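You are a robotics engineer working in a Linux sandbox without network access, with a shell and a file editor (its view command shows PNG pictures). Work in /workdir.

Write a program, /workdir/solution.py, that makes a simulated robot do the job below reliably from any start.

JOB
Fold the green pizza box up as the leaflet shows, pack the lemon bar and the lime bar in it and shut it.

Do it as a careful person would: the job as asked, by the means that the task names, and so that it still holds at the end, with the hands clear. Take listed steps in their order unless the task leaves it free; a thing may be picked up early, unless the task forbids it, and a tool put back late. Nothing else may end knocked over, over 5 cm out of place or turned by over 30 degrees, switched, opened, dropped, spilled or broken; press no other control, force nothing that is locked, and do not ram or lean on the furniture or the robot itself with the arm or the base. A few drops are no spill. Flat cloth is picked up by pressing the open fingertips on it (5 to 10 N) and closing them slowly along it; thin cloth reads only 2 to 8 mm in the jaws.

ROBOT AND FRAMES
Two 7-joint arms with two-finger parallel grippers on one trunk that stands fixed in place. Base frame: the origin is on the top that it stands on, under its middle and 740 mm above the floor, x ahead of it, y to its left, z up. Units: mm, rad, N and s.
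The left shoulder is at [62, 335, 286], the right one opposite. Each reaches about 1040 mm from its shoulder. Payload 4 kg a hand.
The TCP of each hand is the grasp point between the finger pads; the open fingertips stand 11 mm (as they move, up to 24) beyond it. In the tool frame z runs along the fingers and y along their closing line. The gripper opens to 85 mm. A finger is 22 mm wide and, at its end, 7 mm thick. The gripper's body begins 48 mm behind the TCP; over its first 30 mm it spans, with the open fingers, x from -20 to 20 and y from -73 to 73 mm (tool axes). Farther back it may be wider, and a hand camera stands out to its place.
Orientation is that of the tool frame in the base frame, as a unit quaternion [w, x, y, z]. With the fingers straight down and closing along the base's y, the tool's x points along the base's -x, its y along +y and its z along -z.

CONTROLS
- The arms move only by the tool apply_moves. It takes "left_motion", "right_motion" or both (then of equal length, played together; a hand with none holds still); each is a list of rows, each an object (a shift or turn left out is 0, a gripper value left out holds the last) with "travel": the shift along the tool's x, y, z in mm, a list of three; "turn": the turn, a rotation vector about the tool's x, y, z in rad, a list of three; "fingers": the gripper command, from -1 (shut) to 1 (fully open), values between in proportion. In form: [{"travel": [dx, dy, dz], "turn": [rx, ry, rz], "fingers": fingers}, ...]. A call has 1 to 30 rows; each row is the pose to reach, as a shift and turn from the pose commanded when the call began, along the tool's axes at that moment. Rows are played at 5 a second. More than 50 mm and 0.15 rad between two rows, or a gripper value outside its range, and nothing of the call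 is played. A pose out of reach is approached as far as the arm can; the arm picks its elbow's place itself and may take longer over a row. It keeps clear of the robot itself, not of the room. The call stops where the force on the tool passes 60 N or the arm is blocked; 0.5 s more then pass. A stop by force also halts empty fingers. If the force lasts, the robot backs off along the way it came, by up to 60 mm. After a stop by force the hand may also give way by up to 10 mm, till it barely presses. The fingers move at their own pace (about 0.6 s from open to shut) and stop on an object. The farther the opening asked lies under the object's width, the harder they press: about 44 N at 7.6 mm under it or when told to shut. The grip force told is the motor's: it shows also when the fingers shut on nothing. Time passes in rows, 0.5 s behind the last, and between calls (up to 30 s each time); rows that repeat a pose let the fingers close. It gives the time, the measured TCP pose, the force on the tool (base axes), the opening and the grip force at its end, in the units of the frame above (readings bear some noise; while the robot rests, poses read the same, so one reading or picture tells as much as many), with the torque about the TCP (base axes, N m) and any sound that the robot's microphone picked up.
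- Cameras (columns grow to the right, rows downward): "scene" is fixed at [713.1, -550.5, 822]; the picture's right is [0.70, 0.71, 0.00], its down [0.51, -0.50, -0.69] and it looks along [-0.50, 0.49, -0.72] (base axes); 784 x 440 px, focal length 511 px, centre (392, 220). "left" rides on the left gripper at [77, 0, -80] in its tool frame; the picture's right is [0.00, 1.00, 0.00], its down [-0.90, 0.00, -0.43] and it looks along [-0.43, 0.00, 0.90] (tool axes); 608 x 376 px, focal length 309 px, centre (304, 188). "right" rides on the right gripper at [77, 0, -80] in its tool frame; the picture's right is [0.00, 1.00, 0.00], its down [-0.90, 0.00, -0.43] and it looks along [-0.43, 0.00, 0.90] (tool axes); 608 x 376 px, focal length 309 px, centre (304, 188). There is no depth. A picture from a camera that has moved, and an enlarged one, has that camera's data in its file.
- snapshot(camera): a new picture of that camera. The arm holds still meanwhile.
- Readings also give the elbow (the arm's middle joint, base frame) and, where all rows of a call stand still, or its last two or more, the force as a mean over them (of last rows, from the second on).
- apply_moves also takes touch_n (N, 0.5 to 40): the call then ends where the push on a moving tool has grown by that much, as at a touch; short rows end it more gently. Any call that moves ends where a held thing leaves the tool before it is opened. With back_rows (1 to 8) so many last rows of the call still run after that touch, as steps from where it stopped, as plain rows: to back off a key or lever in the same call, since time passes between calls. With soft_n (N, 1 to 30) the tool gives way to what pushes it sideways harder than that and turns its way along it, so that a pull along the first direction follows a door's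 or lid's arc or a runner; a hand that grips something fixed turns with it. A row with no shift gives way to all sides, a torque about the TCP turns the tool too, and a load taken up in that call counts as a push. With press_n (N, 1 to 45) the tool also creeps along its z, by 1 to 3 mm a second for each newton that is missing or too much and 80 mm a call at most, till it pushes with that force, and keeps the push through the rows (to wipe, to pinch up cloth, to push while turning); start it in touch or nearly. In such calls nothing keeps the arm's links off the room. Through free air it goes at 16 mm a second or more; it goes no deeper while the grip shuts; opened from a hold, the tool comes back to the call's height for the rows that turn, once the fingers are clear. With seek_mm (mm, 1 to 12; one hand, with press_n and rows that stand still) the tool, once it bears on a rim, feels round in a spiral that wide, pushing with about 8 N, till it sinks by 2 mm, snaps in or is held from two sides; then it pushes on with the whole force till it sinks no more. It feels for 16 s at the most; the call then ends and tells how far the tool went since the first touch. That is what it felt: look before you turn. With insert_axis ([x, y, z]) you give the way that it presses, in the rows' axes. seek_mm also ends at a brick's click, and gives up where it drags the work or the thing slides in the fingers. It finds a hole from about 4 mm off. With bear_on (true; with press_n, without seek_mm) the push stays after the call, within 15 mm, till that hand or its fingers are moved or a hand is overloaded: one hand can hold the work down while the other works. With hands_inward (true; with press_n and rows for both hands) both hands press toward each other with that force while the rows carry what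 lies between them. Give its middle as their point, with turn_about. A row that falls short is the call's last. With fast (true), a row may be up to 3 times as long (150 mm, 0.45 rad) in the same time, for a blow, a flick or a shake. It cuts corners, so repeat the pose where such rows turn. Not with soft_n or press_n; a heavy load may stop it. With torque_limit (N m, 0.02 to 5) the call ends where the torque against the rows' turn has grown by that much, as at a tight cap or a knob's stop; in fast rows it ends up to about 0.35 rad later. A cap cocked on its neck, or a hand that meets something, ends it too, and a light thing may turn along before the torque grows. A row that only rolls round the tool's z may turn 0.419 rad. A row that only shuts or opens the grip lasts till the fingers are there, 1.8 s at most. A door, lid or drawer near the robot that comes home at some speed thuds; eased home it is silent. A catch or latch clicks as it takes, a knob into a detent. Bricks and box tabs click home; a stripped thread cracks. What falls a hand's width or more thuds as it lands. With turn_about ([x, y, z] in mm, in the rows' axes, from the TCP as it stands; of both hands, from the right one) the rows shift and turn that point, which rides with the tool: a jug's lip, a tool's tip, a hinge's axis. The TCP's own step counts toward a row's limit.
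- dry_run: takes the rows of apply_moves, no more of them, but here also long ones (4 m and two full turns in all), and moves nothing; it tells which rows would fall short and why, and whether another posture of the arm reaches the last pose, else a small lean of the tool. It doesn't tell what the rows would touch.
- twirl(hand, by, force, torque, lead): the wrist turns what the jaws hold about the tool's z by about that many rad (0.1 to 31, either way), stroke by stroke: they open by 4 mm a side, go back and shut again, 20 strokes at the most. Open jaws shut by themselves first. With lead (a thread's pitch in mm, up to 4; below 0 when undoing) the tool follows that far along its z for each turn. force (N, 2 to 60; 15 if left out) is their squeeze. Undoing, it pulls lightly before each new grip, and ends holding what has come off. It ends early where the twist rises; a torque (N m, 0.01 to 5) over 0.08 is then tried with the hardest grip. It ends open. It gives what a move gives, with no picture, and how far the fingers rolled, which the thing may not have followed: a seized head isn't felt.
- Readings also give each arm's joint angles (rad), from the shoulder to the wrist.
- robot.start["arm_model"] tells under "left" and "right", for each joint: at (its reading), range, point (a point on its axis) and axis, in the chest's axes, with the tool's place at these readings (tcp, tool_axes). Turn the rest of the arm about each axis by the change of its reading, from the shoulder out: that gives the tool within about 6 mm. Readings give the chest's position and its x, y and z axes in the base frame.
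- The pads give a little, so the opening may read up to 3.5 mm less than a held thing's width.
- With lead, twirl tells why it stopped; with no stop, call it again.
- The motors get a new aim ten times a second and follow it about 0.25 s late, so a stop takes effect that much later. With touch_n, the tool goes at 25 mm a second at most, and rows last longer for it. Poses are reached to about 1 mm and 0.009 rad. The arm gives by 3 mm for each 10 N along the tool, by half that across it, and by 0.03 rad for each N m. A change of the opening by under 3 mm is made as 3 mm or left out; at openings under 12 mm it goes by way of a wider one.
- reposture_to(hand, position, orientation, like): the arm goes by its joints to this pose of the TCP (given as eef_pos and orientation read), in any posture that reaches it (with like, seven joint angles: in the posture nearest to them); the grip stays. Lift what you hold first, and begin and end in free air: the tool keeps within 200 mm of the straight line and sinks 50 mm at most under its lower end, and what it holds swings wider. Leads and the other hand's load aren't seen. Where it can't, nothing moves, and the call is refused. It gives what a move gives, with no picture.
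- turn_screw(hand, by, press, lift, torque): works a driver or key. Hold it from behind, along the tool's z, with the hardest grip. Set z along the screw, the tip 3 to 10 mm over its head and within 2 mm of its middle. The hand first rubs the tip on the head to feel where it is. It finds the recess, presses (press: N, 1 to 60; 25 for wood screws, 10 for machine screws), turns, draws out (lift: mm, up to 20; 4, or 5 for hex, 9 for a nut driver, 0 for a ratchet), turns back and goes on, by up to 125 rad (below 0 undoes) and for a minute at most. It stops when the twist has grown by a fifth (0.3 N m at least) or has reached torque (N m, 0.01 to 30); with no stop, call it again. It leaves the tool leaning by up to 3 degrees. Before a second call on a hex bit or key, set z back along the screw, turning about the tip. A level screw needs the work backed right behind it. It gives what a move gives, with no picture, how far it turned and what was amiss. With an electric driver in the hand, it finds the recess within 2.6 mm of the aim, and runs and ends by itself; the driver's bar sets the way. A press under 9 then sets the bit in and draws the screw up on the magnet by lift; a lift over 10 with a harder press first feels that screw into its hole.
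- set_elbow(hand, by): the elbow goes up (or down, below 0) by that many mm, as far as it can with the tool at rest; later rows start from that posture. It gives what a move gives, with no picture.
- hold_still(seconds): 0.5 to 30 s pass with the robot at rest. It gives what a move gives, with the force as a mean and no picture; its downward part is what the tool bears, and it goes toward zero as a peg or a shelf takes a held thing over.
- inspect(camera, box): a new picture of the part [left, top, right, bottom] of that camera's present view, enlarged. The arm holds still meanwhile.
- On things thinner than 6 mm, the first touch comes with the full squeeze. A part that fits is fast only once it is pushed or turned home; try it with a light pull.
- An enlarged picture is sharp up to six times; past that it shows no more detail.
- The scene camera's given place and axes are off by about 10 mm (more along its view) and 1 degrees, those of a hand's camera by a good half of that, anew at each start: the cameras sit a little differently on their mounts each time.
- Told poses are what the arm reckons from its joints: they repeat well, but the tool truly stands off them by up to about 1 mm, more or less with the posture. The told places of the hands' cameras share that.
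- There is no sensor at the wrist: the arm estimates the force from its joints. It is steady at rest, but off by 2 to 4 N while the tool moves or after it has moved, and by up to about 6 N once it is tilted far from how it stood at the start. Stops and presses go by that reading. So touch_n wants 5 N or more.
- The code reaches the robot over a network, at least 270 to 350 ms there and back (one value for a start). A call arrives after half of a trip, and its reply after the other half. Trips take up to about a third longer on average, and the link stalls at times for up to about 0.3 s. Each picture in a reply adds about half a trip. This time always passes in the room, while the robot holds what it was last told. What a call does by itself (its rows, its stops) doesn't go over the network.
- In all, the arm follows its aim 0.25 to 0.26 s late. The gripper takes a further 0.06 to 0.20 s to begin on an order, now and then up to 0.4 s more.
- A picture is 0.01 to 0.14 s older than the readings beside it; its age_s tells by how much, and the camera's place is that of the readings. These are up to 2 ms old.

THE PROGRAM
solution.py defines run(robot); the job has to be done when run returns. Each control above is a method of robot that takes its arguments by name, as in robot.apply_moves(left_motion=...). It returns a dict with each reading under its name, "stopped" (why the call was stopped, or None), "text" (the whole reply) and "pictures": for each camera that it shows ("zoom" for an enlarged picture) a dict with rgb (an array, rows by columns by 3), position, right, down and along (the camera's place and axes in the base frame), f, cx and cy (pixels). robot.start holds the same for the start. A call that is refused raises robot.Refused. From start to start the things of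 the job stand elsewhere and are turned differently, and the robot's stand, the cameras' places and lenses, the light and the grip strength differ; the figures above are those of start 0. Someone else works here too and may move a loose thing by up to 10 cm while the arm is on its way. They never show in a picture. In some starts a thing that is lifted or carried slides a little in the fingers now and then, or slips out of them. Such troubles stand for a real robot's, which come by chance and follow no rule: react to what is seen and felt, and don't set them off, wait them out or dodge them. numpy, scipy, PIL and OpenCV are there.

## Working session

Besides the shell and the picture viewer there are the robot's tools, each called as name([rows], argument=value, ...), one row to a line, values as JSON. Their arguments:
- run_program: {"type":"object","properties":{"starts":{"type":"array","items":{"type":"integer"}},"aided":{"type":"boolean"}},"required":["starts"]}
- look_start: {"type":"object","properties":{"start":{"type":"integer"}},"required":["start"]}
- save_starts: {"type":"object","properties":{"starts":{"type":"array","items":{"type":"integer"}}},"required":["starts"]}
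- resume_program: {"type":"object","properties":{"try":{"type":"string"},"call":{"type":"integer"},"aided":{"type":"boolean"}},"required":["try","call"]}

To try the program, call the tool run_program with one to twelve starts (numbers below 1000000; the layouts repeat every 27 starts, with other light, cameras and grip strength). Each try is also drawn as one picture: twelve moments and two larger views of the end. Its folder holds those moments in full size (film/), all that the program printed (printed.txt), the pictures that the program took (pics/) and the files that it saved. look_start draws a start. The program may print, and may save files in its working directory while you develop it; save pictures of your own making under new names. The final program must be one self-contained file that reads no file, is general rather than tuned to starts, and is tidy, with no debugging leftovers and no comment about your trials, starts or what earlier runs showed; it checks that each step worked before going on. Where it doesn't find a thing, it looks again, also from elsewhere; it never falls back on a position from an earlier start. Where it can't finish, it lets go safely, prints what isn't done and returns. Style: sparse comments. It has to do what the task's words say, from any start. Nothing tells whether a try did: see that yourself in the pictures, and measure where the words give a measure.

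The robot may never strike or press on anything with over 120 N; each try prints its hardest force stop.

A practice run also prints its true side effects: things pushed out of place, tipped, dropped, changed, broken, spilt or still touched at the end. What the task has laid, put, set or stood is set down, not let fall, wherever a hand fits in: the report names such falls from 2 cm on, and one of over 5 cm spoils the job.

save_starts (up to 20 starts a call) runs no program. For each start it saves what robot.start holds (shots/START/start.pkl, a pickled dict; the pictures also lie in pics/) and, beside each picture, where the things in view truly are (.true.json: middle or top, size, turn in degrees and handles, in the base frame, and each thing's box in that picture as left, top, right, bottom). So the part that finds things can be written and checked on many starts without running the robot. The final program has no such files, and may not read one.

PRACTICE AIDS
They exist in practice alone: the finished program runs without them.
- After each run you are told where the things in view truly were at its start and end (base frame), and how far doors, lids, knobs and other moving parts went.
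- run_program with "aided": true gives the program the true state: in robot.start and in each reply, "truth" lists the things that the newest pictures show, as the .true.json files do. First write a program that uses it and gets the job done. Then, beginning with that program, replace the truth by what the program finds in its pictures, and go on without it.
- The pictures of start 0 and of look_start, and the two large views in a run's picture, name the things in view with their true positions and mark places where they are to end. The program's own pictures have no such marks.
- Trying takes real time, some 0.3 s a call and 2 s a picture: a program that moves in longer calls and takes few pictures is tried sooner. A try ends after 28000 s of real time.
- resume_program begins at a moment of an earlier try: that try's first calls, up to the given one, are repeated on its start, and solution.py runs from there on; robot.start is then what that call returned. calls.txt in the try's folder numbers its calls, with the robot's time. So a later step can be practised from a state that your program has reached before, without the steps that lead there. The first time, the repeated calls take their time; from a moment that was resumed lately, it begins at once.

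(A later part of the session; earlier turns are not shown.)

```bash
cd /workdir && sed -n 260,500p src/g_job.py
```

```text
    def drag(self, hand, way, spots):
        grip = way.at.opened(1).raised(1)
        if self.make_room(low_points([self.angles], [way], spots), low_points([self.angles], [], [self.spot])):
            return
        if self.approach({hand: way}, self.spot, [grip.placed(spot) for spot in [*spots[::3], spots[-1]]]):
            self.unchecked = Step()
            Hand(self.arms, hand, way, self.spot, self.confirm_box).pinch()
            spots = spots + np.linspace(self.spot - spots[0], 0, len(spots))
            try:
                self.arms.must({hand: [grip.placed(spot) for spot in spots]}, 20)
            finally:
                self.spot = spots[norm(place_all(grip.p, spots) - self.arms.pose(hand).p).argmin()]

    # ---- the bars

    def make_room(self, points, present=FAR_OFF):
        """Puts a bar aside that the points come close to, and closer than the present ones; tells whether it did."""
        for name, spot in self.bars.items():
            if bar_gap(points, spot).min() < np.clip(bar_gap(present, spot).min() - 3, 1, 14):
                if not self.park(name, points):
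                    raise NoRoom(f"the {name} bar is in the way")
                return True
        return False

    def outlook(self):
        """What the steps to come will sweep, and where the box will lie for each bar that is packed."""
        left, spot, shape, swept, packing = self.left, self.spot, self.angles, [FAR_OFF], []
        while any(isinstance(step, Pack) for step in left):
            choices = self.plan.choices(left, spot, self.bars.values(), left != self.left or bool(self.walls()))
            if not choices:
                break
            _, step, station, roles = choices[0]
            if station is not None:
                swept.append(low_points([shape], [], np.linspace(spot, station, 6)))
                spot = station
            swept.append(low_points(step.shapes, roles.values(), [spot]))
            packing += [(step, spot)] if isinstance(step, Pack) else []
            left, shape = left - {step}, step.shapes[-1]
        return np.vstack(swept), packing

    def grip_costs(self, spots, floor=0.0, ways=BAR_GRIPS):
        """For each hand and each way to hold a bar: the cost for each spot, as it is and turned by half a turn."""
        spots, costs = (spots[:, None] + HALF_TURNS).reshape(-1, 3), {}
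        for i, way in enumerate(ways):
            way = way._replace(poses=[q.raised(floor) for q in way.poses])
            crowding = grip_strain(self.pilot.things, way.poses[1], spots)
            for hand in HANDS:
                costs[hand, i] = (way_cost(self.room, hand, way, spots) + crowding).reshape(-1, 2)
        return costs

    def pick_costs(self, name):
        self.note_things(without=name)
        spot = self.bars[name]
        costs = self.grip_costs(spot[None], bar_floor(spot, self.spot))
        return {key: cost[0] + pinned(spot[None]) for key, cost in costs.items()}

    def slot_costs(self, step, box):
        return {(hand, i): np.array([way_cost(self.room, hand, way, box[None])[0] for way in ways])
                for hand in HANDS for i, ways in enumerate(step.ways)}

    def park(self, name, points, for_packing=False):
        """Sets a bar down clear of the points, at best where it may stay till it is packed; tells whether it could."""
        picks = self.pick_costs(name)
        if np.min(list(picks.values())) == np.inf:
            return self.tug(name)
        swept, packing = self.outlook()
        spots = np.mgrid[-60:500:20, -600:780:20, 0:180:30].reshape(3, -1).T.astype(float)
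        spots = spots[self.room.support(spots) > 45]
        outline = place_all(bar_points(25) * [1, 1, 0], spots)
        gap = cKDTree(np.r_[points, self.pilot.things.data]).query(outline, distance_upper_bound=60)[0]
        gap = np.minimum.reduce([gap - 24, self.room.gap(outline) - 16, self.room.support(outline) - 16]).min(1)
        spots, outline, gap = spots[gap > 0], outline[gap > 0], gap[gap > 0]
        puts = self.grip_costs(spots)
        cost = np.interp(cKDTree(swept).query(outline, distance_upper_bound=60)[0].min(1), [20, 45], [4, 0])
        cost += strain(gap, 20) + strain(self.room.gap(spots * [1, 1, 0]), 170)
        cost += norm(spots[:, :2] - self.bars[name][:2]) / 130
        cost += sum(5.0 * (norm(spots[:, :2] - goal) < 160) for goal in self.cut_off)
        for step, box in packing[:1] if for_packing else packing:
            onward = np.min([puts[key].min(1) + slot.min() for key, slot in self.slot_costs(step, box).items()], 0)
            cost += onward if for_packing else np.minimum(onward, 8) / len(packing)
        totals = {key: cost + picks[key].min() + puts[key].min(1) for key in puts}
        key = min(totals, key=lambda key: totals[key].min(initial=np.inf))
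        if totals[key].min(initial=np.inf) < np.inf:
            k = totals[key].argmin()
            self.carry(name, *key, picks[key].argmin(), lambda: spots[k] + HALF_TURNS[puts[key][k].argmin()], 0)
            return True

    def tug(self, name):
        """Slides a bar that can't be lifted where it lies out into the open; tells whether it could."""
        shifts = np.array([[*toward(a, length), 0] for a in range(0, 360, 20) for length in (30, 55, 80, 110)])
        courses, floor = self.bars[name] + np.linspace(0, shifts, 5), bar_floor(self.bars[name], self.spot)
        spots = courses.reshape(-1, 3)
        outline = place_all(bar_points(12) * [1, 1, 0], spots)
        gap = np.minimum(self.pilot.things.query(outline)[0], self.room.gap(outline, True)).min(1)
        gap = np.minimum(gap, self.room.support(spots) - 20).reshape(5, -1)
        cost = strain(gap.min(0) - min(gap[0, 0] - 2, 12), 1) + norm(shifts) / 130 + pinned(courses[-1])
        cost += np.min(list(self.grip_costs(courses[-1]).values()), (0, 2))
        usual = self.room.leeway
        for self.room.leeway in LEEWAYS:
            grips = self.grip_costs(spots, floor, TUG_GRIPS)
            totals = {key: grip.reshape(5, -1, 2).max(0) + cost[:, None] for key, grip in grips.items()}
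            hand, i = key = min(totals, key=lambda key: totals[key].min())
            n, k = divmod(totals[key].argmin(), 2)
            if totals[key][n, k] < np.inf:
                self.slide(name, hand, TUG_GRIPS[i], k, shifts[n])
                return True
        self.room.leeway = usual

    def pack(self, step):
        puts, options = self.slot_costs(step, self.spot), []
        for name, spot in self.bars.items():
            order = norm(step.spot(self.spot)[:2] - spot[:2]) / 400
            for key, pick in self.pick_costs(name).items():
                options.append((pick.min() + puts[key].min() + order, name, key, pick.argmin()))
        cost, name, key, k = min(options, key=first)
        self.tries[step] += 1
        if self.tries[step] > 14:
            raise DeadEnd(step.name + " does not work")
        if cost > 12 and any(self.park(bar, low_points(step.shapes, [], [self.spot]), True) for bar in list(self.bars)):
            return
        if cost == np.inf:
            raise NoRoom("no hand can take a bar to the box")
        self.carry(name, *key, k, lambda: step.spot(self.spot) + HALF_TURNS[puts[key].argmin()], CARD)

    def hover_over(self, name, hand, way, k, goal):
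        source = self.bars[name] + HALF_TURNS[k]
        self.note_things()
        self.sought.add(name)
        return self.approach({hand: way}, source, [q.placed(spot) for spot in (source, goal) for q in way.poses])

    def take(self, name, hand, grip, source):
        """Shuts the hand on a bar, unless a last look shows that it is not there."""
        arms, pick = self.arms, grip.placed(source)
        self.unchecked = Step()
        self.sought.add(name)
        arms.must({hand: [pick.raised(36)]}, 30)
        seen = find_bar(self.shoot([hand]), name, (self.spot, self.angles), source)
        if seen is None and self.tries[name] < 2 or seen is not None and moved(seen, source) > 12:
            self.tries[name] += 1
            return False
        arms.play({hand: between([arms.aim[hand], pick], 6)}, touch_n=6)
        if arms.aim[hand].p[2] > pick.p[2] + 4 or not arms.squeeze(hand, BAR[1], self.slipped):
            raise Trouble(f"the {name} bar was missed")
        self.slipped = False
        return True

    def slide(self, name, hand, way, k, shift):
        if self.hover_over(name, hand, way, k, self.bars[name] + HALF_TURNS[k] + shift):
            source = self.bars[name] + HALF_TURNS[k]
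            if self.take(name, hand, way.at.raised(bar_floor(source, self.spot)), source):
                self.arms.must({hand: [self.arms.aim[hand]._replace(p=self.arms.aim[hand].p + shift)]}, 8)
                self.bars[name] = self.bars[name] + shift

    def carry(self, name, hand, i, k, goal, floor):
        """Carries a bar low over the table and sets it down; goal gives the spot."""
        arms, way = self.arms, BAR_GRIPS[i]
        if not self.hover_over(name, hand, way, k, goal()):
            return
        source = self.bars[name] + HALF_TURNS[k]
        grip, put = way.at.raised(bar_floor(source, self.spot)), way.at.raised(floor).placed(goal())
        load, above = (bar_hull(18) - way.at.p) @ way.at.R, put.raised(64 if floor else 18)
        legs = self.route(name, hand, load, grip.raised(18).placed(source), above)
        if not self.take(name, hand, grip, source):
            return
        width = arms.aim[hand].w
        self.note_things(without=name)
        self.pilot.load, self.held = {hand: load}, (name, hand, grip.placed(source).opened(width))
        arms.must({hand: [arms.aim[hand].raised(18)]}, 10, carrying=True)
        if not self.pilot.follow(legs, {hand: above.opened(width)}):
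            self.pilot.fly({hand: above.opened(width)}, HANDS)
        self.set_down(put.opened(width))

    def route(self, name, hand, load, start, goal):
        """The legs for carrying a bar, found before it is touched."""
        self.note_things(without=name)
        self.pilot.load = {hand: load}
        try:
            starts = {**self.arms.aim, hand: start.opened(BAR[1])}
            return Flight(self.pilot, starts, {hand: goal.opened(BAR[1])}, HANDS).search()
        except NoWay:
            self.cut_off.append(goal.p[:2])
            raise NoRoom(f"there is no clear way for the {name} bar") from None
        finally:
            self.pilot.load = {}

    def set_down(self, pose):
        arms, (name, hand, _) = self.arms, self.held
        arms.must({hand: [pose.raised(16)]}, 15, carrying=True)
        arms.play({hand: between([arms.aim[hand], pose], 4)}, carrying=True, touch_n=6)
        self.release()

    def release(self):
        name, hand, _ = self.held
        p, R, _ = self.arms.pose(hand)
        self.bars[name], self.pilot.load = np.r_[p[:2], angle_of(R[1, 1], -R[0, 1])], {}
        self.arms.grip(hand, 54)

    def let_go(self):
        """Sets down what is held, and lifts the hands off the work."""
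        arms = self.arms
        if self.pilot and self.pilot.load:
            (_, hand, pick), self.slipped = self.held, True
            with contextlib.suppress(Trouble):
                if arms.holds(hand):
                    self.pilot.bring({hand: pick.raised(18)}, free=[OTHER[hand]])
                    self.set_down(pick)
            if self.pilot.load:
                self.release()
        for h in HANDS:
            if 0 < arms.aim[h].w < 30 or 30 < arms.aim[h].w < 54:
                with contextlib.suppress(Trouble):
                    arms.grip(h, 30 if arms.aim[h].w < 30 else 54)
        for hands in HANDS, HANDS[:1], HANDS[1:]:
            with contextlib.suppress(Trouble):
                arms.rise([h for h in hands if arms.aim[h].p[2] < HOVER - 20], HOVER)


def run(robot):
    job = Job(robot)
    try:
        job.work()
    except (Trouble, robot.Refused) as trouble:
        print("Stopped:", trouble)
    with contextlib.suppress(Trouble, robot.Refused):
        job.let_go()
    if job.left:
        names = [step.name for step in itertools.chain(*job.order) if step in job.left]
        print("Not done:", ", ".join(dict.fromkeys(names)))
    else:
        print("The box is folded, holds both bars and is shut.")
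```

run_program(starts=[1179,1163,1185,1167,1172,1176,1164,1165,1184,1161,1178,1169], aided=true)

```text
start 1179: the program ran to its end; ended at 1089 s after 560 calls; force stops 0; side effects: none; picture: runs/114_start1179/film.png
truly, at the start (base frame, mm): green pizza box middle [167.0, 1.0, 2.0], turned 12.0 degrees; lemon bar middle [-5.0, -216.0, 10.0], turned -19.0 degrees; green pizza box inside top [167.0, 2.0, 3.0], turned 12.0 degrees; green pizza box right front ear middle [289.0, -84.0, 2.0], turned to -0.0 degrees (shut 90.0, open 0.0); green pizza box right side middle [268.0, 21.0, 2.0], turned to -0.0 degrees (shut 90.0, open 0.0); leaflet middle [440.0, 198.0, 133.0], turned -100.0 degrees; green pizza box front wall middle [189.0, -104.0, 2.0], turned to -0.0 degrees (shut 90.0, open 0.0); green pizza box wall top middle [195.0, -133.0, 2.0], turned to -0.0 degrees (shut 90.0, open 0.0); green pizza box right back ear middle [246.0, 126.0, 2.0], turned to 0.0 degrees (shut 90.0, open 0.0); green pizza box inner wall middle [200.0, -161.0, 2.0], turned to 0.0 degrees (shut 90.0, open 0.0); loaf tin middle [495.0, -280.0, 35.0], turned -84.0 degrees; green pizza box back wall middle [146.0, 106.0, 2.0], turned to -0.0 degrees (shut 90.0, open 0.0); green pizza box left front ear middle [89.0, -125.0, 2.0], turned to -0.0 degrees (shut 90.0, open 0.0); green pizza box left side middle [67.0, -20.0, 2.0], turned to -0.0 degrees (shut 90.0, open 0.0); green pizza box right lid wing middle [215.0, 227.0, 2.0], turned to 0.0 degrees (shut 90.0, open 0.0); green pizza box lid middle [125.0, 206.0, 2.0], turned to 0.0 degrees (shut 90.0, open 0.0)
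truly, at the end (base frame, mm): green pizza box inside top [197.0, -76.0, 3.0], turned -1.0 degrees; green pizza box right lid wing middle [269.0, -77.0, 30.0], turned to 88.0 degrees (shut 90.0, open 0.0); green pizza box left lid wing middle [124.0, -75.0, 30.0], turned to 88.0 degrees (shut 90.0, open 0.0); green pizza box right side middle [273.0, -79.0, 27.0], turned to 90.1 degrees (shut 90.0, open 0.0); green pizza box lid middle [197.0, -73.0, 50.0], turned to 91.5 degrees (shut 90.0, open 0.0); green pizza box left side middle [120.0, -77.0, 27.0], turned to 90.0 degrees (shut 90.0, open 0.0); green pizza box back wall middle [198.0, 4.0, 27.0], turned to 90.5 degrees (shut 90.0, open 0.0); green pizza box wall top middle [196.0, -156.0, 53.0], turned to 79.7 degrees (shut 90.0, open 0.0); green pizza box lid flap middle [196.0, -145.0, 27.0], turned to 101.2 degrees (shut 90.0, open 0.0); green pizza box inner wall middle [196.0, -152.0, 29.0], turned to 99.4 degrees (shut 90.0, open 0.0); green pizza box front wall middle [196.0, -160.0, 27.0], turned to 89.5 degrees (shut 90.0, open 0.0); leaflet middle [440.0, 198.0, 133.0], turned -100.0 degrees; loaf tin middle [495.0, -280.0, 35.0], turned -84.0 degrees
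truly, parts that move: green pizza box right front ear turns from 90 (shut) to 0 (open) degrees: -0 at the start, -68.8 to 158.1 on the way, 89.6 at the end; green pizza box right side turns from 90 (shut) to 0 (open) degrees: -0 at the start, -0 to 157.9 on the way, 90.1 at the end; green pizza box front wall turns from 90 (shut) to 0 (open) degrees: -0 at the start, -0.2 to 90.5 on the way, 89.5 at the end; green pizza box wall top turns from 90 (shut) to 0 (open) degrees: -0 at the start, -0.1 to 80.4 on the way, 79.7 at the end; green pizza box right back ear turns from 90 (shut) to 0 (open) degrees: 0 at the start, -68.6 to 160.9 on the way, 91.6 at the end; green pizza box inner wall turns from 90 (shut) to 0 (open) degrees: 0 at the start, 0 to 110.4 on the way, 99.4 at the end; green pizza box back wall turns from 90 (shut) to 0 (open) degrees: -0 at the start, -2.7 to 90.5 on the way, 90.5 at the end; green pizza box left front ear turns from 90 (shut) to 0 (open) degrees: -0 at the start, -59.3 to 153.5 on the way, 89.6 at the end
The box is folded, holds both bars and is shut.

start 1163: the program ran to its end; ended at 909 s after 453 calls; force stops 0; side effects: none; picture: runs/114_start1163/film.png
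truly, at the start (base frame, mm): green pizza box middle [166.0, 53.0, 2.0], turned -17.0 degrees; lemon bar middle [26.0, -195.0, 10.0], turned 34.0 degrees; green pizza box inside top [166.0, 55.0, 3.0], turned -17.0 degrees; lime bar middle [173.0, -292.0, 10.0], turned -170.0 degrees; leaflet middle [440.0, 133.0, 133.0], turned -93.0 degrees; green pizza box right side middle [264.0, 24.0, 2.0], turned to -0.0 degrees (shut 90.0, open 0.0); green pizza box right back ear middle [294.0, 126.0, 2.0], turned to 0.0 degrees (shut 90.0, open 0.0); green pizza box right front ear middle [233.0, -79.0, 2.0], turned to -0.0 degrees (shut 90.0, open 0.0); green pizza box right lid wing middle [314.0, 231.0, 2.0], turned to 0.0 degrees (shut 90.0, open 0.0); green pizza box back wall middle [196.0, 156.0, 2.0], turned to -0.0 degrees (shut 90.0, open 0.0); green pizza box front wall middle [135.0, -49.0, 2.0], turned to -0.0 degrees (shut 90.0, open 0.0); green pizza box wall top middle [127.0, -77.0, 2.0], turned to -0.0 degrees (shut 90.0, open 0.0); loaf tin middle [495.0, -280.0, 35.0], turned -84.0 degrees; green pizza box lid middle [226.0, 254.0, 2.0], turned to 0.0 degrees (shut 90.0, open 0.0); green pizza box inner wall middle [119.0, -104.0, 2.0], turned to 0.0 degrees (shut 90.0, open 0.0); green pizza box left side middle [68.0, 83.0, 2.0], turned to -0.0 degrees (shut 90.0, open 0.0)
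truly, at the end (base frame, mm): green pizza box inside top [212.0, -94.0, 3.0], turned 0.0 degrees; green pizza box lid middle [212.0, -91.0, 50.0], turned to 91.2 degrees (shut 90.0, open 0.0); green pizza box back wall middle [212.0, -14.0, 27.0], turned to 90.5 degrees (shut 90.0, open 0.0); green pizza box left lid wing middle [140.0, -94.0, 31.0], turned to 87.9 degrees (shut 90.0, open 0.0); green pizza box left side middle [136.0, -96.0, 27.0], turned to 89.4 degrees (shut 90.0, open 0.0); green pizza box wall top middle [213.0, -174.0, 53.0], turned to 79.4 degrees (shut 90.0, open 0.0); green pizza box right lid wing middle [285.0, -93.0, 31.0], turned to 88.1 degrees (shut 90.0, open 0.0); green pizza box right side middle [288.0, -95.0, 27.0], turned to 91.0 degrees (shut 90.0, open 0.0); green pizza box lid flap middle [213.0, -163.0, 27.0], turned to 100.1 degrees (shut 90.0, open 0.0); green pizza box inner wall middle [213.0, -170.0, 29.0], turned to 99.6 degrees (shut 90.0, open 0.0); green pizza box front wall middle [213.0, -178.0, 27.0], turned to 89.5 degrees (shut 90.0, open 0.0); leaflet middle [440.0, 133.0, 133.0], turned -93.0 degrees; loaf tin middle [495.0, -280.0, 35.0], turned -84.0 degrees
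truly, parts that move: green pizza box right side turns from 90 (shut) to 0 (open) degrees: -0 at the start, -0 to 157.7 on the way, 91 at the end; green pizza box right back ear turns from 90 (shut) to 0 (open) degrees: 0 at the start, -68.1 to 160.4 on the way, 91.3 at the end; green pizza box right front ear turns from 90 (shut) to 0 (open) degrees: -0 at the start, -68.2 to 157.4 on the way, 89.6 at the end; green pizza box right lid wing turns from 90 (shut) to 0 (open) degrees: 0 at the start, -0.1 to 104.5 on the way, 88.1 at the end; green pizza box back wall turns from 90 (shut) to 0 (open) degrees: -0 at the start, -3.2 to 90.5 on the way, 90.5 at the end; green pizza box front wall turns from 90 (shut) to 0 (open) degrees: -0 at the start, -0.1 to 90.3 on the way, 89.5 at the end; green pizza box wall top turns from 90 (shut) to 0 (open) degrees: -0 at the start, -0 to 81.2 on the way, 79.4 at the end; green pizza box lid turns from 90 (shut) to 0 (open) degrees: 0 at the start, -0.7 to 91.2 on the way, 91.2 at the end
The box is folded, holds both bars and is shut.

start 1185: the program ran to its end; ended at 936 s after 499 calls; force stops 0; side effects: none; picture: runs/114_start1185/film.png
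truly, at the start (base frame, mm): green pizza box middle [232.0, -163.0, 2.0], turned 179.0 degrees; lemon bar middle [255.0, 114.0, 10.0], turned 42.0 degrees; green pizza box inside top [232.0, -165.0, 3.0], turned 179.0 degrees; lime bar middle [124.0, 127.0, 10.0], turned -9.0 degrees; green pizza box left back ear middle [333.0, -271.0, 2.0], turned to 0.0 degrees (shut 90.0, open 0.0); green pizza box left lid wing middle [321.0, -377.0, 2.0], turned to 0.0 degrees (shut 90.0, open 0.0); green pizza box left side middle [334.0, -164.0, 2.0], turned to -0.0 degrees (shut 90.0, open 0.0); green pizza box back wall middle [231.0, -270.0, 2.0], turned to -0.0 degrees (shut 90.0, open 0.0); green pizza box lid middle [230.0, -372.0, 2.0], turned to 0.0 degrees (shut 90.0, open 0.0); green pizza box left front ear middle [335.0, -57.0, 2.0], turned to -0.0 degrees (shut 90.0, open 0.0); green pizza box lid flap middle [229.0, -470.0, 2.0], turned to 0.0 degrees (shut 90.0, open 0.0); green pizza box inner wall middle [234.0, 2.0, 2.0], turned to 0.0 degrees (shut 90.0, open 0.0); green pizza box right lid wing middle [138.0, -375.0, 2.0], turned to 0.0 degrees (shut 90.0, open 0.0); green pizza box right back ear middle [129.0, -269.0, 2.0], turned to 0.0 degrees (shut 90.0, open 0.0); green pizza box wall top middle [234.0, -27.0, 2.0], turned to -0.0 degrees (shut 90.0, open 0.0); green pizza box front wall middle [233.0, -56.0, 2.0], turned to -0.0 degrees (shut 90.0, open 0.0)
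truly, at the end (base frame, mm): green pizza box inside top [262.0, 70.0, 3.0], turned 177.0 degrees; green pizza box lid middle [262.0, 67.0, 50.0], turned to 91.4 degrees (shut 90.0, open 0.0); green pizza box left lid wing middle [334.0, 67.0, 30.0], turned to 88.0 degrees (shut 90.0, open 0.0); green pizza box wall top middle [265.0, 150.0, 53.0], turned to 80.3 degrees (shut 90.0, open 0.0); green pizza box left side middle [338.0, 68.0, 27.0], turned to 89.8 degrees (shut 90.0, open 0.0); green pizza box back wall middle [258.0, -10.0, 27.0], turned to 90.5 degrees (shut 90.0, open 0.0); green pizza box lid flap middle [265.0, 139.0, 27.0], turned to 101.0 degrees (shut 90.0, open 0.0); green pizza box inner wall middle [265.0, 146.0, 28.0], turned to 98.8 degrees (shut 90.0, open 0.0); green pizza box front wall middle [266.0, 154.0, 27.0], turned to 89.5 degrees (shut 90.0, open 0.0); green pizza box right lid wing middle [189.0, 73.0, 30.0], turned to 88.0 degrees (shut 90.0, open 0.0); green pizza box right side middle [185.0, 75.0, 27.0], turned to 89.9 degrees (shut 90.0, open 0.0)
truly, parts that move: green pizza box left back ear turns from 90 (shut) to 0 (open) degrees: 0 at the start, -71.4 to 154.9 on the way, 90 at the end; green pizza box left lid wing turns from 90 (shut) to 0 (open) degrees: 0 at the start, -0.1 to 105.4 on the way, 88 at the end; green pizza box left side turns from 90 (shut) to 0 (open) degrees: -0 at the start, -0.1 to 158.7 on the way, 89.8 at the end; green pizza box back wall turns from 90 (shut) to 0 (open) degrees: -0 at the start, -3.1 to 90.5 on the way, 90.5 at the end; green pizza box lid turns from 90 (shut) to 0 (open) degrees: 0 at the start, -0.8 to 91.4 on the way, 91.4 at the end; green pizza box left front ear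 turns from 90 (shut) to 0 (open) degrees: -0 at the start, -71.4 to 158.6 on the way, 89.6 at the end; green pizza box lid flap turns from 90 (shut) to 0 (open) degrees: 0 at the start, 0 to 171.5 on the way, 101 at the end; green pizza box inner wall turns from 90 (shut) to 0 (open) degrees: 0 at the start, 0 to 112.3 on the way, 98.8 at the end
The box is folded, holds both bars and is shut.

start 1167: the program ran to its end; ended at 829 s after 415 calls; force stops 0; side effects: none; picture: runs/114_start1167/film.png
truly, at the start (base frame, mm): green pizza box middle [189.0, -163.0, 2.0], turned -167.0 degrees; lemon bar middle [156.0, 161.0, 10.0], turned -44.0 degrees; green pizza box inside top [189.0, -165.0, 3.0], turned -167.0 degrees; lime bar middle [27.0, 184.0, 10.0], turned -128.0 degrees; green pizza box left back ear middle [312.0, -245.0, 2.0], turned to 0.0 degrees (shut 90.0, open 0.0); green pizza box left side middle [288.0, -141.0, 2.0], turned to -0.0 degrees (shut 90.0, open 0.0); green pizza box left front ear middle [265.0, -36.0, 2.0], turned to -0.0 degrees (shut 90.0, open 0.0); green pizza box left lid wing middle [325.0, -351.0, 2.0], turned to 0.0 degrees (shut 90.0, open 0.0); green pizza box back wall middle [212.0, -268.0, 2.0], turned to -0.0 degrees (shut 90.0, open 0.0); green pizza box lid middle [235.0, -368.0, 2.0], turned to 0.0 degrees (shut 90.0, open 0.0); green pizza box front wall middle [165.0, -59.0, 2.0], turned to -0.0 degrees (shut 90.0, open 0.0); green pizza box wall top middle [159.0, -31.0, 2.0], turned to -0.0 degrees (shut 90.0, open 0.0)
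truly, at the end (base frame, mm): green pizza box middle [261.0, 31.0, 2.0], turned 179.0 degrees; green pizza box inside top [261.0, 30.0, 3.0], turned 179.0 degrees; green pizza box lid middle [261.0, 27.0, 50.0], turned to 91.7 degrees (shut 90.0, open 0.0); green pizza box wall top middle [262.0, 110.0, 53.0], turned to 79.2 degrees (shut 90.0, open 0.0); green pizza box right lid wing middle [188.0, 30.0, 30.0], turned to 88.0 degrees (shut 90.0, open 0.0); green pizza box right side middle [185.0, 32.0, 27.0], turned to 90.0 degrees (shut 90.0, open 0.0); green pizza box back wall middle [260.0, -50.0, 27.0], turned to 90.5 degrees (shut 90.0, open 0.0); green pizza box right back ear middle [212.0, -46.0, 27.0], turned to 90.0 degrees (shut 90.0, open 0.0); green pizza box left lid wing middle [334.0, 28.0, 30.0], turned to 88.0 degrees (shut 90.0, open 0.0); green pizza box lid flap middle [262.0, 99.0, 26.0], turned to 100.3 degrees (shut 90.0, open 0.0); green pizza box inner wall middle [262.0, 106.0, 29.0], turned to 99.9 degrees (shut 90.0, open 0.0); green pizza box left side middle [337.0, 30.0, 27.0], turned to 90.6 degrees (shut 90.0, open 0.0); green pizza box front wall middle [262.0, 113.0, 27.0], turned to 89.6 degrees (shut 90.0, open 0.0); green pizza box right front ear middle [215.0, 110.0, 27.0], turned to 89.6 degrees (shut 90.0, open 0.0)
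truly, parts that move: green pizza box left back ear turns from 90 (shut) to 0 (open) degrees: 0 at the start, -69.1 to 155.3 on the way, 90 at the end; green pizza box left side turns from 90 (shut) to 0 (open) degrees: -0 at the start, -0.1 to 158 on the way, 90.6 at the end; green pizza box left front ear turns from 90 (shut) to 0 (open) degrees: -0 at the start, -69.1 to 159.7 on the way, 89.6 at the end; green pizza box left lid wing turns from 90 (shut) to 0 (open) degrees: 0 at the start, -0.1 to 105 on the way, 88 at the end; green pizza box back wall turns from 90 (shut) to 0 (open) degrees: -0 at the start, -3 to 90.5 on the way, 90.5 at the end; green pizza box lid turns from 90 (shut) to 0 (open) degrees: 0 at the start, -0.7 to 91.7 on the way, 91.7 at the end; green pizza box front wall turns from 90 (shut) to 0 (open) degrees: -0 at the start, -0.1 to 90.3 on the way, 89.6 at the end; green pizza box wall top turns from 90 (shut) to 0 (open) degrees: -0 at the start, -0 to 80.7 on the way, 79.2 at the end
The box is folded, holds both bars and is shut.

start 1172: the program ran to its end; ended at 856 s after 455 calls; force stops 0; side effects: none; picture: runs/114_start1172/film.png
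truly, at the start (base frame, mm): green pizza box middle [174.0, -176.0, 2.0], turned 171.0 degrees; lemon bar middle [134.0, 115.0, 10.0], turned 98.0 degrees; green pizza box inside top [174.0, -177.0, 3.0], turned 171.0 degrees; lime bar middle [159.0, 227.0, 10.0], turned -47.0 degrees; green pizza box left side middle [275.0, -191.0, 2.0], turned to -0.0 degrees (shut 90.0, open 0.0); green pizza box left back ear middle [259.0, -297.0, 2.0], turned to 0.0 degrees (shut 90.0, open 0.0); green pizza box left front ear middle [291.0, -85.0, 2.0], turned to -0.0 degrees (shut 90.0, open 0.0); green pizza box left lid wing middle [232.0, -400.0, 2.0], turned to 0.0 degrees (shut 90.0, open 0.0); green pizza box inner wall middle [199.0, -13.0, 2.0], turned to 0.0 degrees (shut 90.0, open 0.0); green pizza box wall top middle [195.0, -41.0, 2.0], turned to -0.0 degrees (shut 90.0, open 0.0); green pizza box back wall middle [158.0, -282.0, 2.0], turned to -0.0 degrees (shut 90.0, open 0.0)
truly, at the end (base frame, mm): green pizza box middle [231.0, 71.0, 2.0], turned 178.0 degrees; green pizza box inside top [230.0, 69.0, 3.0], turned 178.0 degrees; green pizza box lid middle [230.0, 66.0, 50.0], turned to 91.8 degrees (shut 90.0, open 0.0); green pizza box left lid wing middle [303.0, 66.0, 30.0], turned to 88.0 degrees (shut 90.0, open 0.0); green pizza box left side middle [307.0, 68.0, 27.0], turned to 89.9 degrees (shut 90.0, open 0.0); green pizza box wall top middle [234.0, 149.0, 53.0], turned to 79.7 degrees (shut 90.0, open 0.0); green pizza box right lid wing middle [158.0, 71.0, 30.0], turned to 88.0 degrees (shut 90.0, open 0.0); green pizza box right side middle [154.0, 74.0, 27.0], turned to 89.8 degrees (shut 90.0, open 0.0); green pizza box left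 front ear middle [281.0, 147.0, 27.0], turned to 89.6 degrees (shut 90.0, open 0.0); green pizza box back wall middle [227.0, -11.0, 27.0], turned to 90.5 degrees (shut 90.0, open 0.0); green pizza box lid flap middle [233.0, 137.0, 26.0], turned to 101.0 degrees (shut 90.0, open 0.0); green pizza box inner wall middle [234.0, 145.0, 29.0], turned to 99.3 degrees (shut 90.0, open 0.0); green pizza box front wall middle [234.0, 152.0, 27.0], turned to 89.5 degrees (shut 90.0, open 0.0); leaflet middle [-204.0, -131.0, 133.0], turned 88.0 degrees
truly, parts that move: green pizza box left side turns from 90 (shut) to 0 (open) degrees: -0 at the start, -0.1 to 158.8 on the way, 89.9 at the end; green pizza box left back ear turns from 90 (shut) to 0 (open) degrees: 0 at the start, -71.5 to 157.9 on the way, 90.3 at the end; green pizza box left front ear turns from 90 (shut) to 0 (open) degrees: -0 at the start, -71.6 to 160.2 on the way, 89.6 at the end; green pizza box left lid wing turns from 90 (shut) to 0 (open) degrees: 0 at the start, -0.1 to 104.2 on the way, 88 at the end; green pizza box inner wall turns from 90 (shut) to 0 (open) degrees: 0 at the start, 0 to 109.4 on the way, 99.3 at the end; green pizza box wall top turns from 90 (shut) to 0 (open) degrees: -0 at the start, -0.1 to 80.1 on the way, 79.7 at the end; green pizza box back wall turns from 90 (shut) to 0 (open) degrees: -0 at the start, -2.9 to 90.5 on the way, 90.5 at the end; green pizza box right side turns from 90 (shut) to 0 (open) degrees: -0 at the start, -0.1 to 157.2 on the way, 89.8 at the end
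The box is folded, holds both bars and is shut.

start 1176: the program ran to its end; ended at 855 s after 447 calls; force stops 0; side effects: none; picture: runs/114_start1176/film.png
truly, at the start (base frame, mm): green pizza box middle [217.0, 118.0, 2.0], turned 17.0 degrees; lemon bar middle [22.0, -172.0, 10.0], turned -178.0 degrees; green pizza box inside top [216.0, 120.0, 3.0], turned 17.0 degrees; lime bar middle [317.0, -205.0, 10.0], turned 129.0 degrees; leaflet middle [467.0, 216.0, 133.0], turned -87.0 degrees; loaf tin middle [495.0, -280.0, 35.0], turned -84.0 degrees; green pizza box right side middle [315.0, 148.0, 2.0], turned to -0.0 degrees (shut 90.0, open 0.0); green pizza box right back ear middle [284.0, 250.0, 2.0], turned to 0.0 degrees (shut 90.0, open 0.0); green pizza box right front ear middle [346.0, 45.0, 2.0], turned to -0.0 degrees (shut 90.0, open 0.0); green pizza box right lid wing middle [243.0, 348.0, 2.0], turned to 0.0 degrees (shut 90.0, open 0.0); green pizza box back wall middle [186.0, 221.0, 2.0], turned to -0.0 degrees (shut 90.0, open 0.0); green pizza box front wall middle [248.0, 15.0, 2.0], turned to -0.0 degrees (shut 90.0, open 0.0); green pizza box wall top middle [256.0, -12.0, 2.0], turned to -0.0 degrees (shut 90.0, open 0.0); green pizza box inner wall middle [264.0, -39.0, 2.0], turned to 0.0 degrees (shut 90.0, open 0.0); green pizza box lid middle [156.0, 318.0, 2.0], turned to 0.0 degrees (shut 90.0, open 0.0); green pizza box left side middle [119.0, 89.0, 2.0], turned to -0.0 degrees (shut 90.0, open 0.0)
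truly, at the end (base frame, mm): green pizza box inside top [167.0, -116.0, 3.0], turned -12.0 degrees; green pizza box lid middle [168.0, -113.0, 50.0], turned to 91.4 degrees (shut 90.0, open 0.0); green pizza box back wall middle [184.0, -38.0, 27.0], turned to 90.5 degrees (shut 90.0, open 0.0); green pizza box left lid wing middle [96.0, -100.0, 30.0], turned to 88.0 degrees (shut 90.0, open 0.0); green pizza box right lid wing middle [238.0, -131.0, 30.0], turned to 88.0 degrees (shut 90.0, open 0.0); green pizza box left side middle [92.0, -101.0, 27.0], turned to 89.9 degrees (shut 90.0, open 0.0); green pizza box right side middle [241.0, -133.0, 27.0], turned to 90.5 degrees (shut 90.0, open 0.0); green pizza box wall top middle [150.0, -194.0, 53.0], turned to 79.9 degrees (shut 90.0, open 0.0); green pizza box inner wall middle [151.0, -190.0, 29.0], turned to 99.2 degrees (shut 90.0, open 0.0); green pizza box front wall middle [150.0, -197.0, 27.0], turned to 89.5 degrees (shut 90.0, open 0.0); loaf tin middle [495.0, -280.0, 35.0], turned -84.0 degrees; leaflet middle [467.0, 216.0, 133.0], turned -87.0 degrees
truly, parts that move: green pizza box right side turns from 90 (shut) to 0 (open) degrees: -0 at the start, -0.1 to 159.1 on the way, 90.5 at the end; green pizza box right back ear turns from 90 (shut) to 0 (open) degrees: 0 at the start, -72.4 to 161.1 on the way, 91.8 at the end; green pizza box right front ear turns from 90 (shut) to 0 (open) degrees: -0 at the start, -72.5 to 159.2 on the way, 89.6 at the end; green pizza box right lid wing turns from 90 (shut) to 0 (open) degrees: 0 at the start, -0.1 to 105.4 on the way, 88 at the end; green pizza box back wall turns from 90 (shut) to 0 (open) degrees: -0 at the start, -3.1 to 90.5 on the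 way, 90.5 at the end; green pizza box front wall turns from 90 (shut) to 0 (open) degrees: -0 at the start, -0.2 to 90.4 on the way, 89.5 at the end; green pizza box wall top turns from 90 (shut) to 0 (open) degrees: -0 at the start, -0.1 to 81.2 on the way, 79.9 at the end; green pizza box inner wall turns from 90 (shut) to 0 (open) degrees: 0 at the start, 0 to 108.1 on the way, 99.2 at the end
The box is folded, holds both bars and is shut.

start 1164: the program ran to its end; ended at 857 s after 445 calls; force stops 0; side effects: none; picture: runs/114_start1164/film.png
truly, at the start (base frame, mm): green pizza box middle [202.0, -124.0, 2.0], turned -158.0 degrees; lemon bar middle [236.0, 179.0, 10.0], turned -165.0 degrees; green pizza box inside top [203.0, -126.0, 3.0], turned -158.0 degrees; lime bar middle [-1.0, 116.0, 10.0], turned -96.0 degrees; green pizza box left back ear middle [337.0, -185.0, 2.0], turned to 0.0 degrees (shut 90.0, open 0.0); green pizza box left lid wing middle [368.0, -287.0, 2.0], turned to 0.0 degrees (shut 90.0, open 0.0); green pizza box left side middle [297.0, -86.0, 2.0], turned to -0.0 degrees (shut 90.0, open 0.0); green pizza box back wall middle [243.0, -224.0, 2.0], turned to -0.0 degrees (shut 90.0, open 0.0); green pizza box lid middle [282.0, -318.0, 2.0], turned to -0.0 degrees (shut 90.0, open 0.0); green pizza box left front ear middle [256.0, 14.0, 2.0], turned to -0.0 degrees (shut 90.0, open 0.0); green pizza box lid flap middle [318.0, -408.0, 2.0], turned to 0.0 degrees (shut 90.0, open 0.0); green pizza box right back ear middle [148.0, -262.0, 2.0], turned to 0.0 degrees (shut 90.0, open 0.0); green pizza box front wall middle [162.0, -25.0, 2.0], turned to -0.0 degrees (shut 90.0, open 0.0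); green pizza box right lid wing middle [198.0, -356.0, 2.0], turned to 0.0 degrees (shut 90.0, open 0.0); green pizza box right side middle [108.0, -163.0, 2.0], turned to -0.0 degrees (shut 90.0, open 0.0); green pizza box wall top middle [151.0, 2.0, 2.0], turned to -0.0 degrees (shut 90.0, open 0.0)
truly, at the end (base frame, mm): green pizza box inside top [210.0, 94.0, 3.0], turned 180.0 degrees; green pizza box lid middle [210.0, 91.0, 50.0], turned to 91.5 degrees (shut 90.0, open 0.0); green pizza box back wall middle [210.0, 14.0, 27.0], turned to 90.5 degrees (shut 90.0, open 0.0); green pizza box right lid wing middle [137.0, 94.0, 30.0], turned to 88.1 degrees (shut 90.0, open 0.0); green pizza box right side middle [134.0, 95.0, 27.0], turned to 91.0 degrees (shut 90.0, open 0.0); green pizza box wall top middle [210.0, 174.0, 53.0], turned to 80.1 degrees (shut 90.0, open 0.0); green pizza box left lid wing middle [283.0, 93.0, 30.0], turned to 88.0 degrees (shut 90.0, open 0.0); green pizza box left side middle [287.0, 95.0, 27.0], turned to 89.9 degrees (shut 90.0, open 0.0); green pizza box lid flap middle [210.0, 162.0, 27.0], turned to 101.2 degrees (shut 90.0, open 0.0); green pizza box inner wall middle [210.0, 170.0, 28.0], turned to 98.9 degrees (shut 90.0, open 0.0); green pizza box front wall middle [210.0, 177.0, 27.0], turned to 89.5 degrees (shut 90.0, open 0.0)
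truly, parts that move: green pizza box left back ear turns from 90 (shut) to 0 (open) degrees: 0 at the start, -66.3 to 157 on the way, 90 at the end; green pizza box left lid wing turns from 90 (shut) to 0 (open) degrees: 0 at the start, -0.1 to 102.5 on the way, 88 at the end; green pizza box left side turns from 90 (shut) to 0 (open) degrees: -0 at the start, -0.1 to 157.2 on the way, 89.9 at the end; green pizza box back wall turns from 90 (shut) to 0 (open) degrees: -0 at the start, -4.4 to 90.5 on the way, 90.5 at the end; green pizza box lid turns from 90 (shut) to 0 (open) degrees: -0 at the start, -0.8 to 91.5 on the way, 91.5 at the end; green pizza box left front ear turns from 90 (shut) to 0 (open) degrees: -0 at the start, -66.4 to 158.3 on the way, 89.6 at the end; green pizza box lid flap turns from 90 (shut) to 0 (open) degrees: 0 at the start, 0 to 172 on the way, 101.2 at the end; green pizza box right back ear turns from 90 (shut) to 0 (open) degrees: 0 at the start, -67.8 to 154.8 on the way, 90 at the end
The box is folded, holds both bars and is shut.

start 1165: the program ran to its end; ended at 933 s after 493 calls; force stops 0; side effects: none; picture: runs/114_start1165/film.png
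truly, at the start (base frame, mm): green pizza box middle [160.0, -157.0, 2.0], turned -169.0 degrees; lemon bar middle [208.0, 263.0, 10.0], turned 161.0 degrees; green pizza box inside top [160.0, -159.0, 3.0], turned -169.0 degrees; lime bar middle [152.0, 138.0, 10.0], turned -118.0 degrees; green pizza box left lid wing middle [290.0, -349.0, 2.0], turned to 0.0 degrees (shut 90.0, open 0.0); green pizza box left back ear middle [280.0, -243.0, 2.0], turned to 0.0 degrees (shut 90.0, open 0.0); green pizza box left side middle [260.0, -138.0, 2.0], turned to -0.0 degrees (shut 90.0, open 0.0); green pizza box lid middle [199.0, -363.0, 2.0], turned to 0.0 degrees (shut 90.0, open 0.0); green pizza box back wall middle [180.0, -263.0, 2.0], turned to -0.0 degrees (shut 90.0, open 0.0); green pizza box left front ear middle [240.0, -33.0, 2.0], turned to -0.0 degrees (shut 90.0, open 0.0); green pizza box lid flap middle [218.0, -458.0, 2.0], turned to 0.0 degrees (shut 90.0, open 0.0)
truly, at the end (base frame, mm): green pizza box inside top [266.0, 50.0, 3.0], turned 179.0 degrees; green pizza box lid middle [266.0, 47.0, 50.0], turned to 91.4 degrees (shut 90.0, open 0.0); green pizza box back wall middle [265.0, -30.0, 27.0], turned to 90.5 degrees (shut 90.0, open 0.0); green pizza box right lid wing middle [194.0, 50.0, 30.0], turned to 87.9 degrees (shut 90.0, open 0.0); green pizza box wall top middle [267.0, 130.0, 53.0], turned to 79.8 degrees (shut 90.0, open 0.0); green pizza box right side middle [190.0, 53.0, 27.0], turned to 89.8 degrees (shut 90.0, open 0.0); green pizza box left lid wing middle [339.0, 48.0, 30.0], turned to 87.9 degrees (shut 90.0, open 0.0); green pizza box left side middle [343.0, 50.0, 27.0], turned to 89.8 degrees (shut 90.0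, open 0.0); green pizza box lid flap middle [267.0, 119.0, 27.0], turned to 100.6 degrees (shut 90.0, open 0.0); green pizza box inner wall middle [267.0, 126.0, 29.0], turned to 99.3 degrees (shut 90.0, open 0.0); green pizza box right front ear middle [220.0, 130.0, 27.0], turned to 89.6 degrees (shut 90.0, open 0.0); green pizza box front wall middle [267.0, 133.0, 27.0], turned to 89.5 degrees (shut 90.0, open 0.0)
truly, parts that move: green pizza box left lid wing turns from 90 (shut) to 0 (open) degrees: 0 at the start, -0.1 to 104.4 on the way, 87.9 at the end; green pizza box left back ear turns from 90 (shut) to 0 (open) degrees: 0 at the start, -72.3 to 154.3 on the way, 90 at the end; green pizza box left side turns from 90 (shut) to 0 (open) degrees: -0 at the start, -0.1 to 159 on the way, 89.8 at the end; green pizza box lid turns from 90 (shut) to 0 (open) degrees: 0 at the start, -0.8 to 91.4 on the way, 91.4 at the end; green pizza box back wall turns from 90 (shut) to 0 (open) degrees: -0 at the start, -3.1 to 90.5 on the way, 90.5 at the end; green pizza box left front ear turns from 90 (shut) to 0 (open) degrees: -0 at the start, -72.4 to 157.2 on the way, 89.6 at the end; green pizza box lid flap turns from 90 (shut) to 0 (open) degrees: 0 at the start, 0 to 171.3 on the way, 100.6 at the end; green pizza box inner wall turns from 90 (shut) to 0 (open) degrees: 0 at the start, 0 to 112.7 on the way, 99.3 at the end
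The box is folded, holds both bars and is shut.

start 1184: the program ran to its end; ended at 806 s after 415 calls; force stops 0; side effects: none; picture: runs/114_start1184/film.png
truly, at the start (base frame, mm): green pizza box middle [179.0, 78.0, 2.0], turned 36.0 degrees; lemon bar middle [-1.0, -163.0, 10.0], turned 154.0 degrees; green pizza box inside top [178.0, 79.0, 3.0], turned 36.0 degrees; lime bar middle [140.0, -189.0, 10.0], turned 177.0 degrees; leaflet middle [477.0, 81.0, 133.0], turned -91.0 degrees; green pizza box right front ear middle [324.0, 50.0, 2.0], turned to -0.0 degrees (shut 90.0, open 0.0); green pizza box inner wall middle [275.0, -56.0, 2.0], turned to 0.0 degrees (shut 90.0, open 0.0); green pizza box wall top middle [258.0, -33.0, 2.0], turned to -0.0 degrees (shut 90.0, open 0.0); green pizza box front wall middle [241.0, -10.0, 2.0], turned to -0.0 degrees (shut 90.0, open 0.0); loaf tin middle [495.0, -280.0, 35.0], turned -84.0 degrees; green pizza box right side middle [262.0, 137.0, 2.0], turned to -0.0 degrees (shut 90.0, open 0.0); green pizza box left front ear middle [158.0, -69.0, 2.0], turned to -0.0 degrees (shut 90.0, open 0.0); green pizza box left side middle [96.0, 18.0, 2.0], turned to -0.0 degrees (shut 90.0, open 0.0); green pizza box right back ear middle [200.0, 224.0, 2.0], turned to 0.0 degrees (shut 90.0, open 0.0); green pizza box back wall middle [116.0, 165.0, 2.0], turned to -0.0 degrees (shut 90.0, open 0.0); green pizza box left back ear middle [34.0, 105.0, 2.0], turned to 0.0 degrees (shut 90.0, open 0.0)
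truly, at the end (base frame, mm): green pizza box inside top [209.0, -27.0, 3.0], turned 0.0 degrees; green pizza box lid middle [209.0, -24.0, 50.0], turned to 91.3 degrees (shut 90.0, open 0.0); green pizza box wall top middle [209.0, -107.0, 53.0], turned to 80.0 degrees (shut 90.0, open 0.0); green pizza box right lid wing middle [282.0, -26.0, 30.0], turned to 88.1 degrees (shut 90.0, open 0.0); green pizza box right side middle [285.0, -28.0, 27.0], turned to 90.7 degrees (shut 90.0, open 0.0); green pizza box back wall middle [209.0, 53.0, 27.0], turned to 90.5 degrees (shut 90.0, open 0.0); green pizza box lid flap middle [209.0, -96.0, 27.0], turned to 100.3 degrees (shut 90.0, open 0.0); green pizza box inner wall middle [209.0, -103.0, 29.0], turned to 99.1 degrees (shut 90.0, open 0.0); green pizza box front wall middle [209.0, -110.0, 27.0], turned to 89.5 degrees (shut 90.0, open 0.0); green pizza box left lid wing middle [136.0, -27.0, 30.0], turned to 88.1 degrees (shut 90.0, open 0.0); green pizza box left side middle [133.0, -29.0, 27.0], turned to 90.7 degrees (shut 90.0, open 0.0); leaflet middle [477.0, 81.0, 133.0], turned -91.0 degrees; loaf tin middle [495.0, -280.0, 35.0], turned -84.0 degrees
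truly, parts that move: green pizza box right front ear turns from 90 (shut) to 0 (open) degrees: -0 at the start, -70.9 to 158.1 on the way, 89.6 at the end; green pizza box inner wall turns from 90 (shut) to 0 (open) degrees: 0 at the start, 0 to 115.8 on the way, 99.1 at the end; green pizza box wall top turns from 90 (shut) to 0 (open) degrees: -0 at the start, -0.1 to 80.9 on the way, 80 at the end; green pizza box front wall turns from 90 (shut) to 0 (open) degrees: -0 at the start, -0.2 to 90.5 on the way, 89.5 at the end; green pizza box right side turns from 90 (shut) to 0 (open) degrees: -0 at the start, -0 to 158.6 on the way, 90.7 at the end; green pizza box left front ear turns from 90 (shut) to 0 (open) degrees: -0 at the start, -65.6 to 155.5 on the way, 89.6 at the end; green pizza box left side turns from 90 (shut) to 0 (open) degrees: -0 at the start, -0.1 to 157 on the way, 90.7 at the end; green pizza box right back ear turns from 90 (shut) to 0 (open) degrees: 0 at the start, -70.8 to 155.7 on the way, 90 at the end
The box is folded, holds both bars and is shut.

start 1161: the program ran to its end; ended at 816 s after 421 calls; force stops 0; side effects: none; picture: runs/114_start1161/film.png
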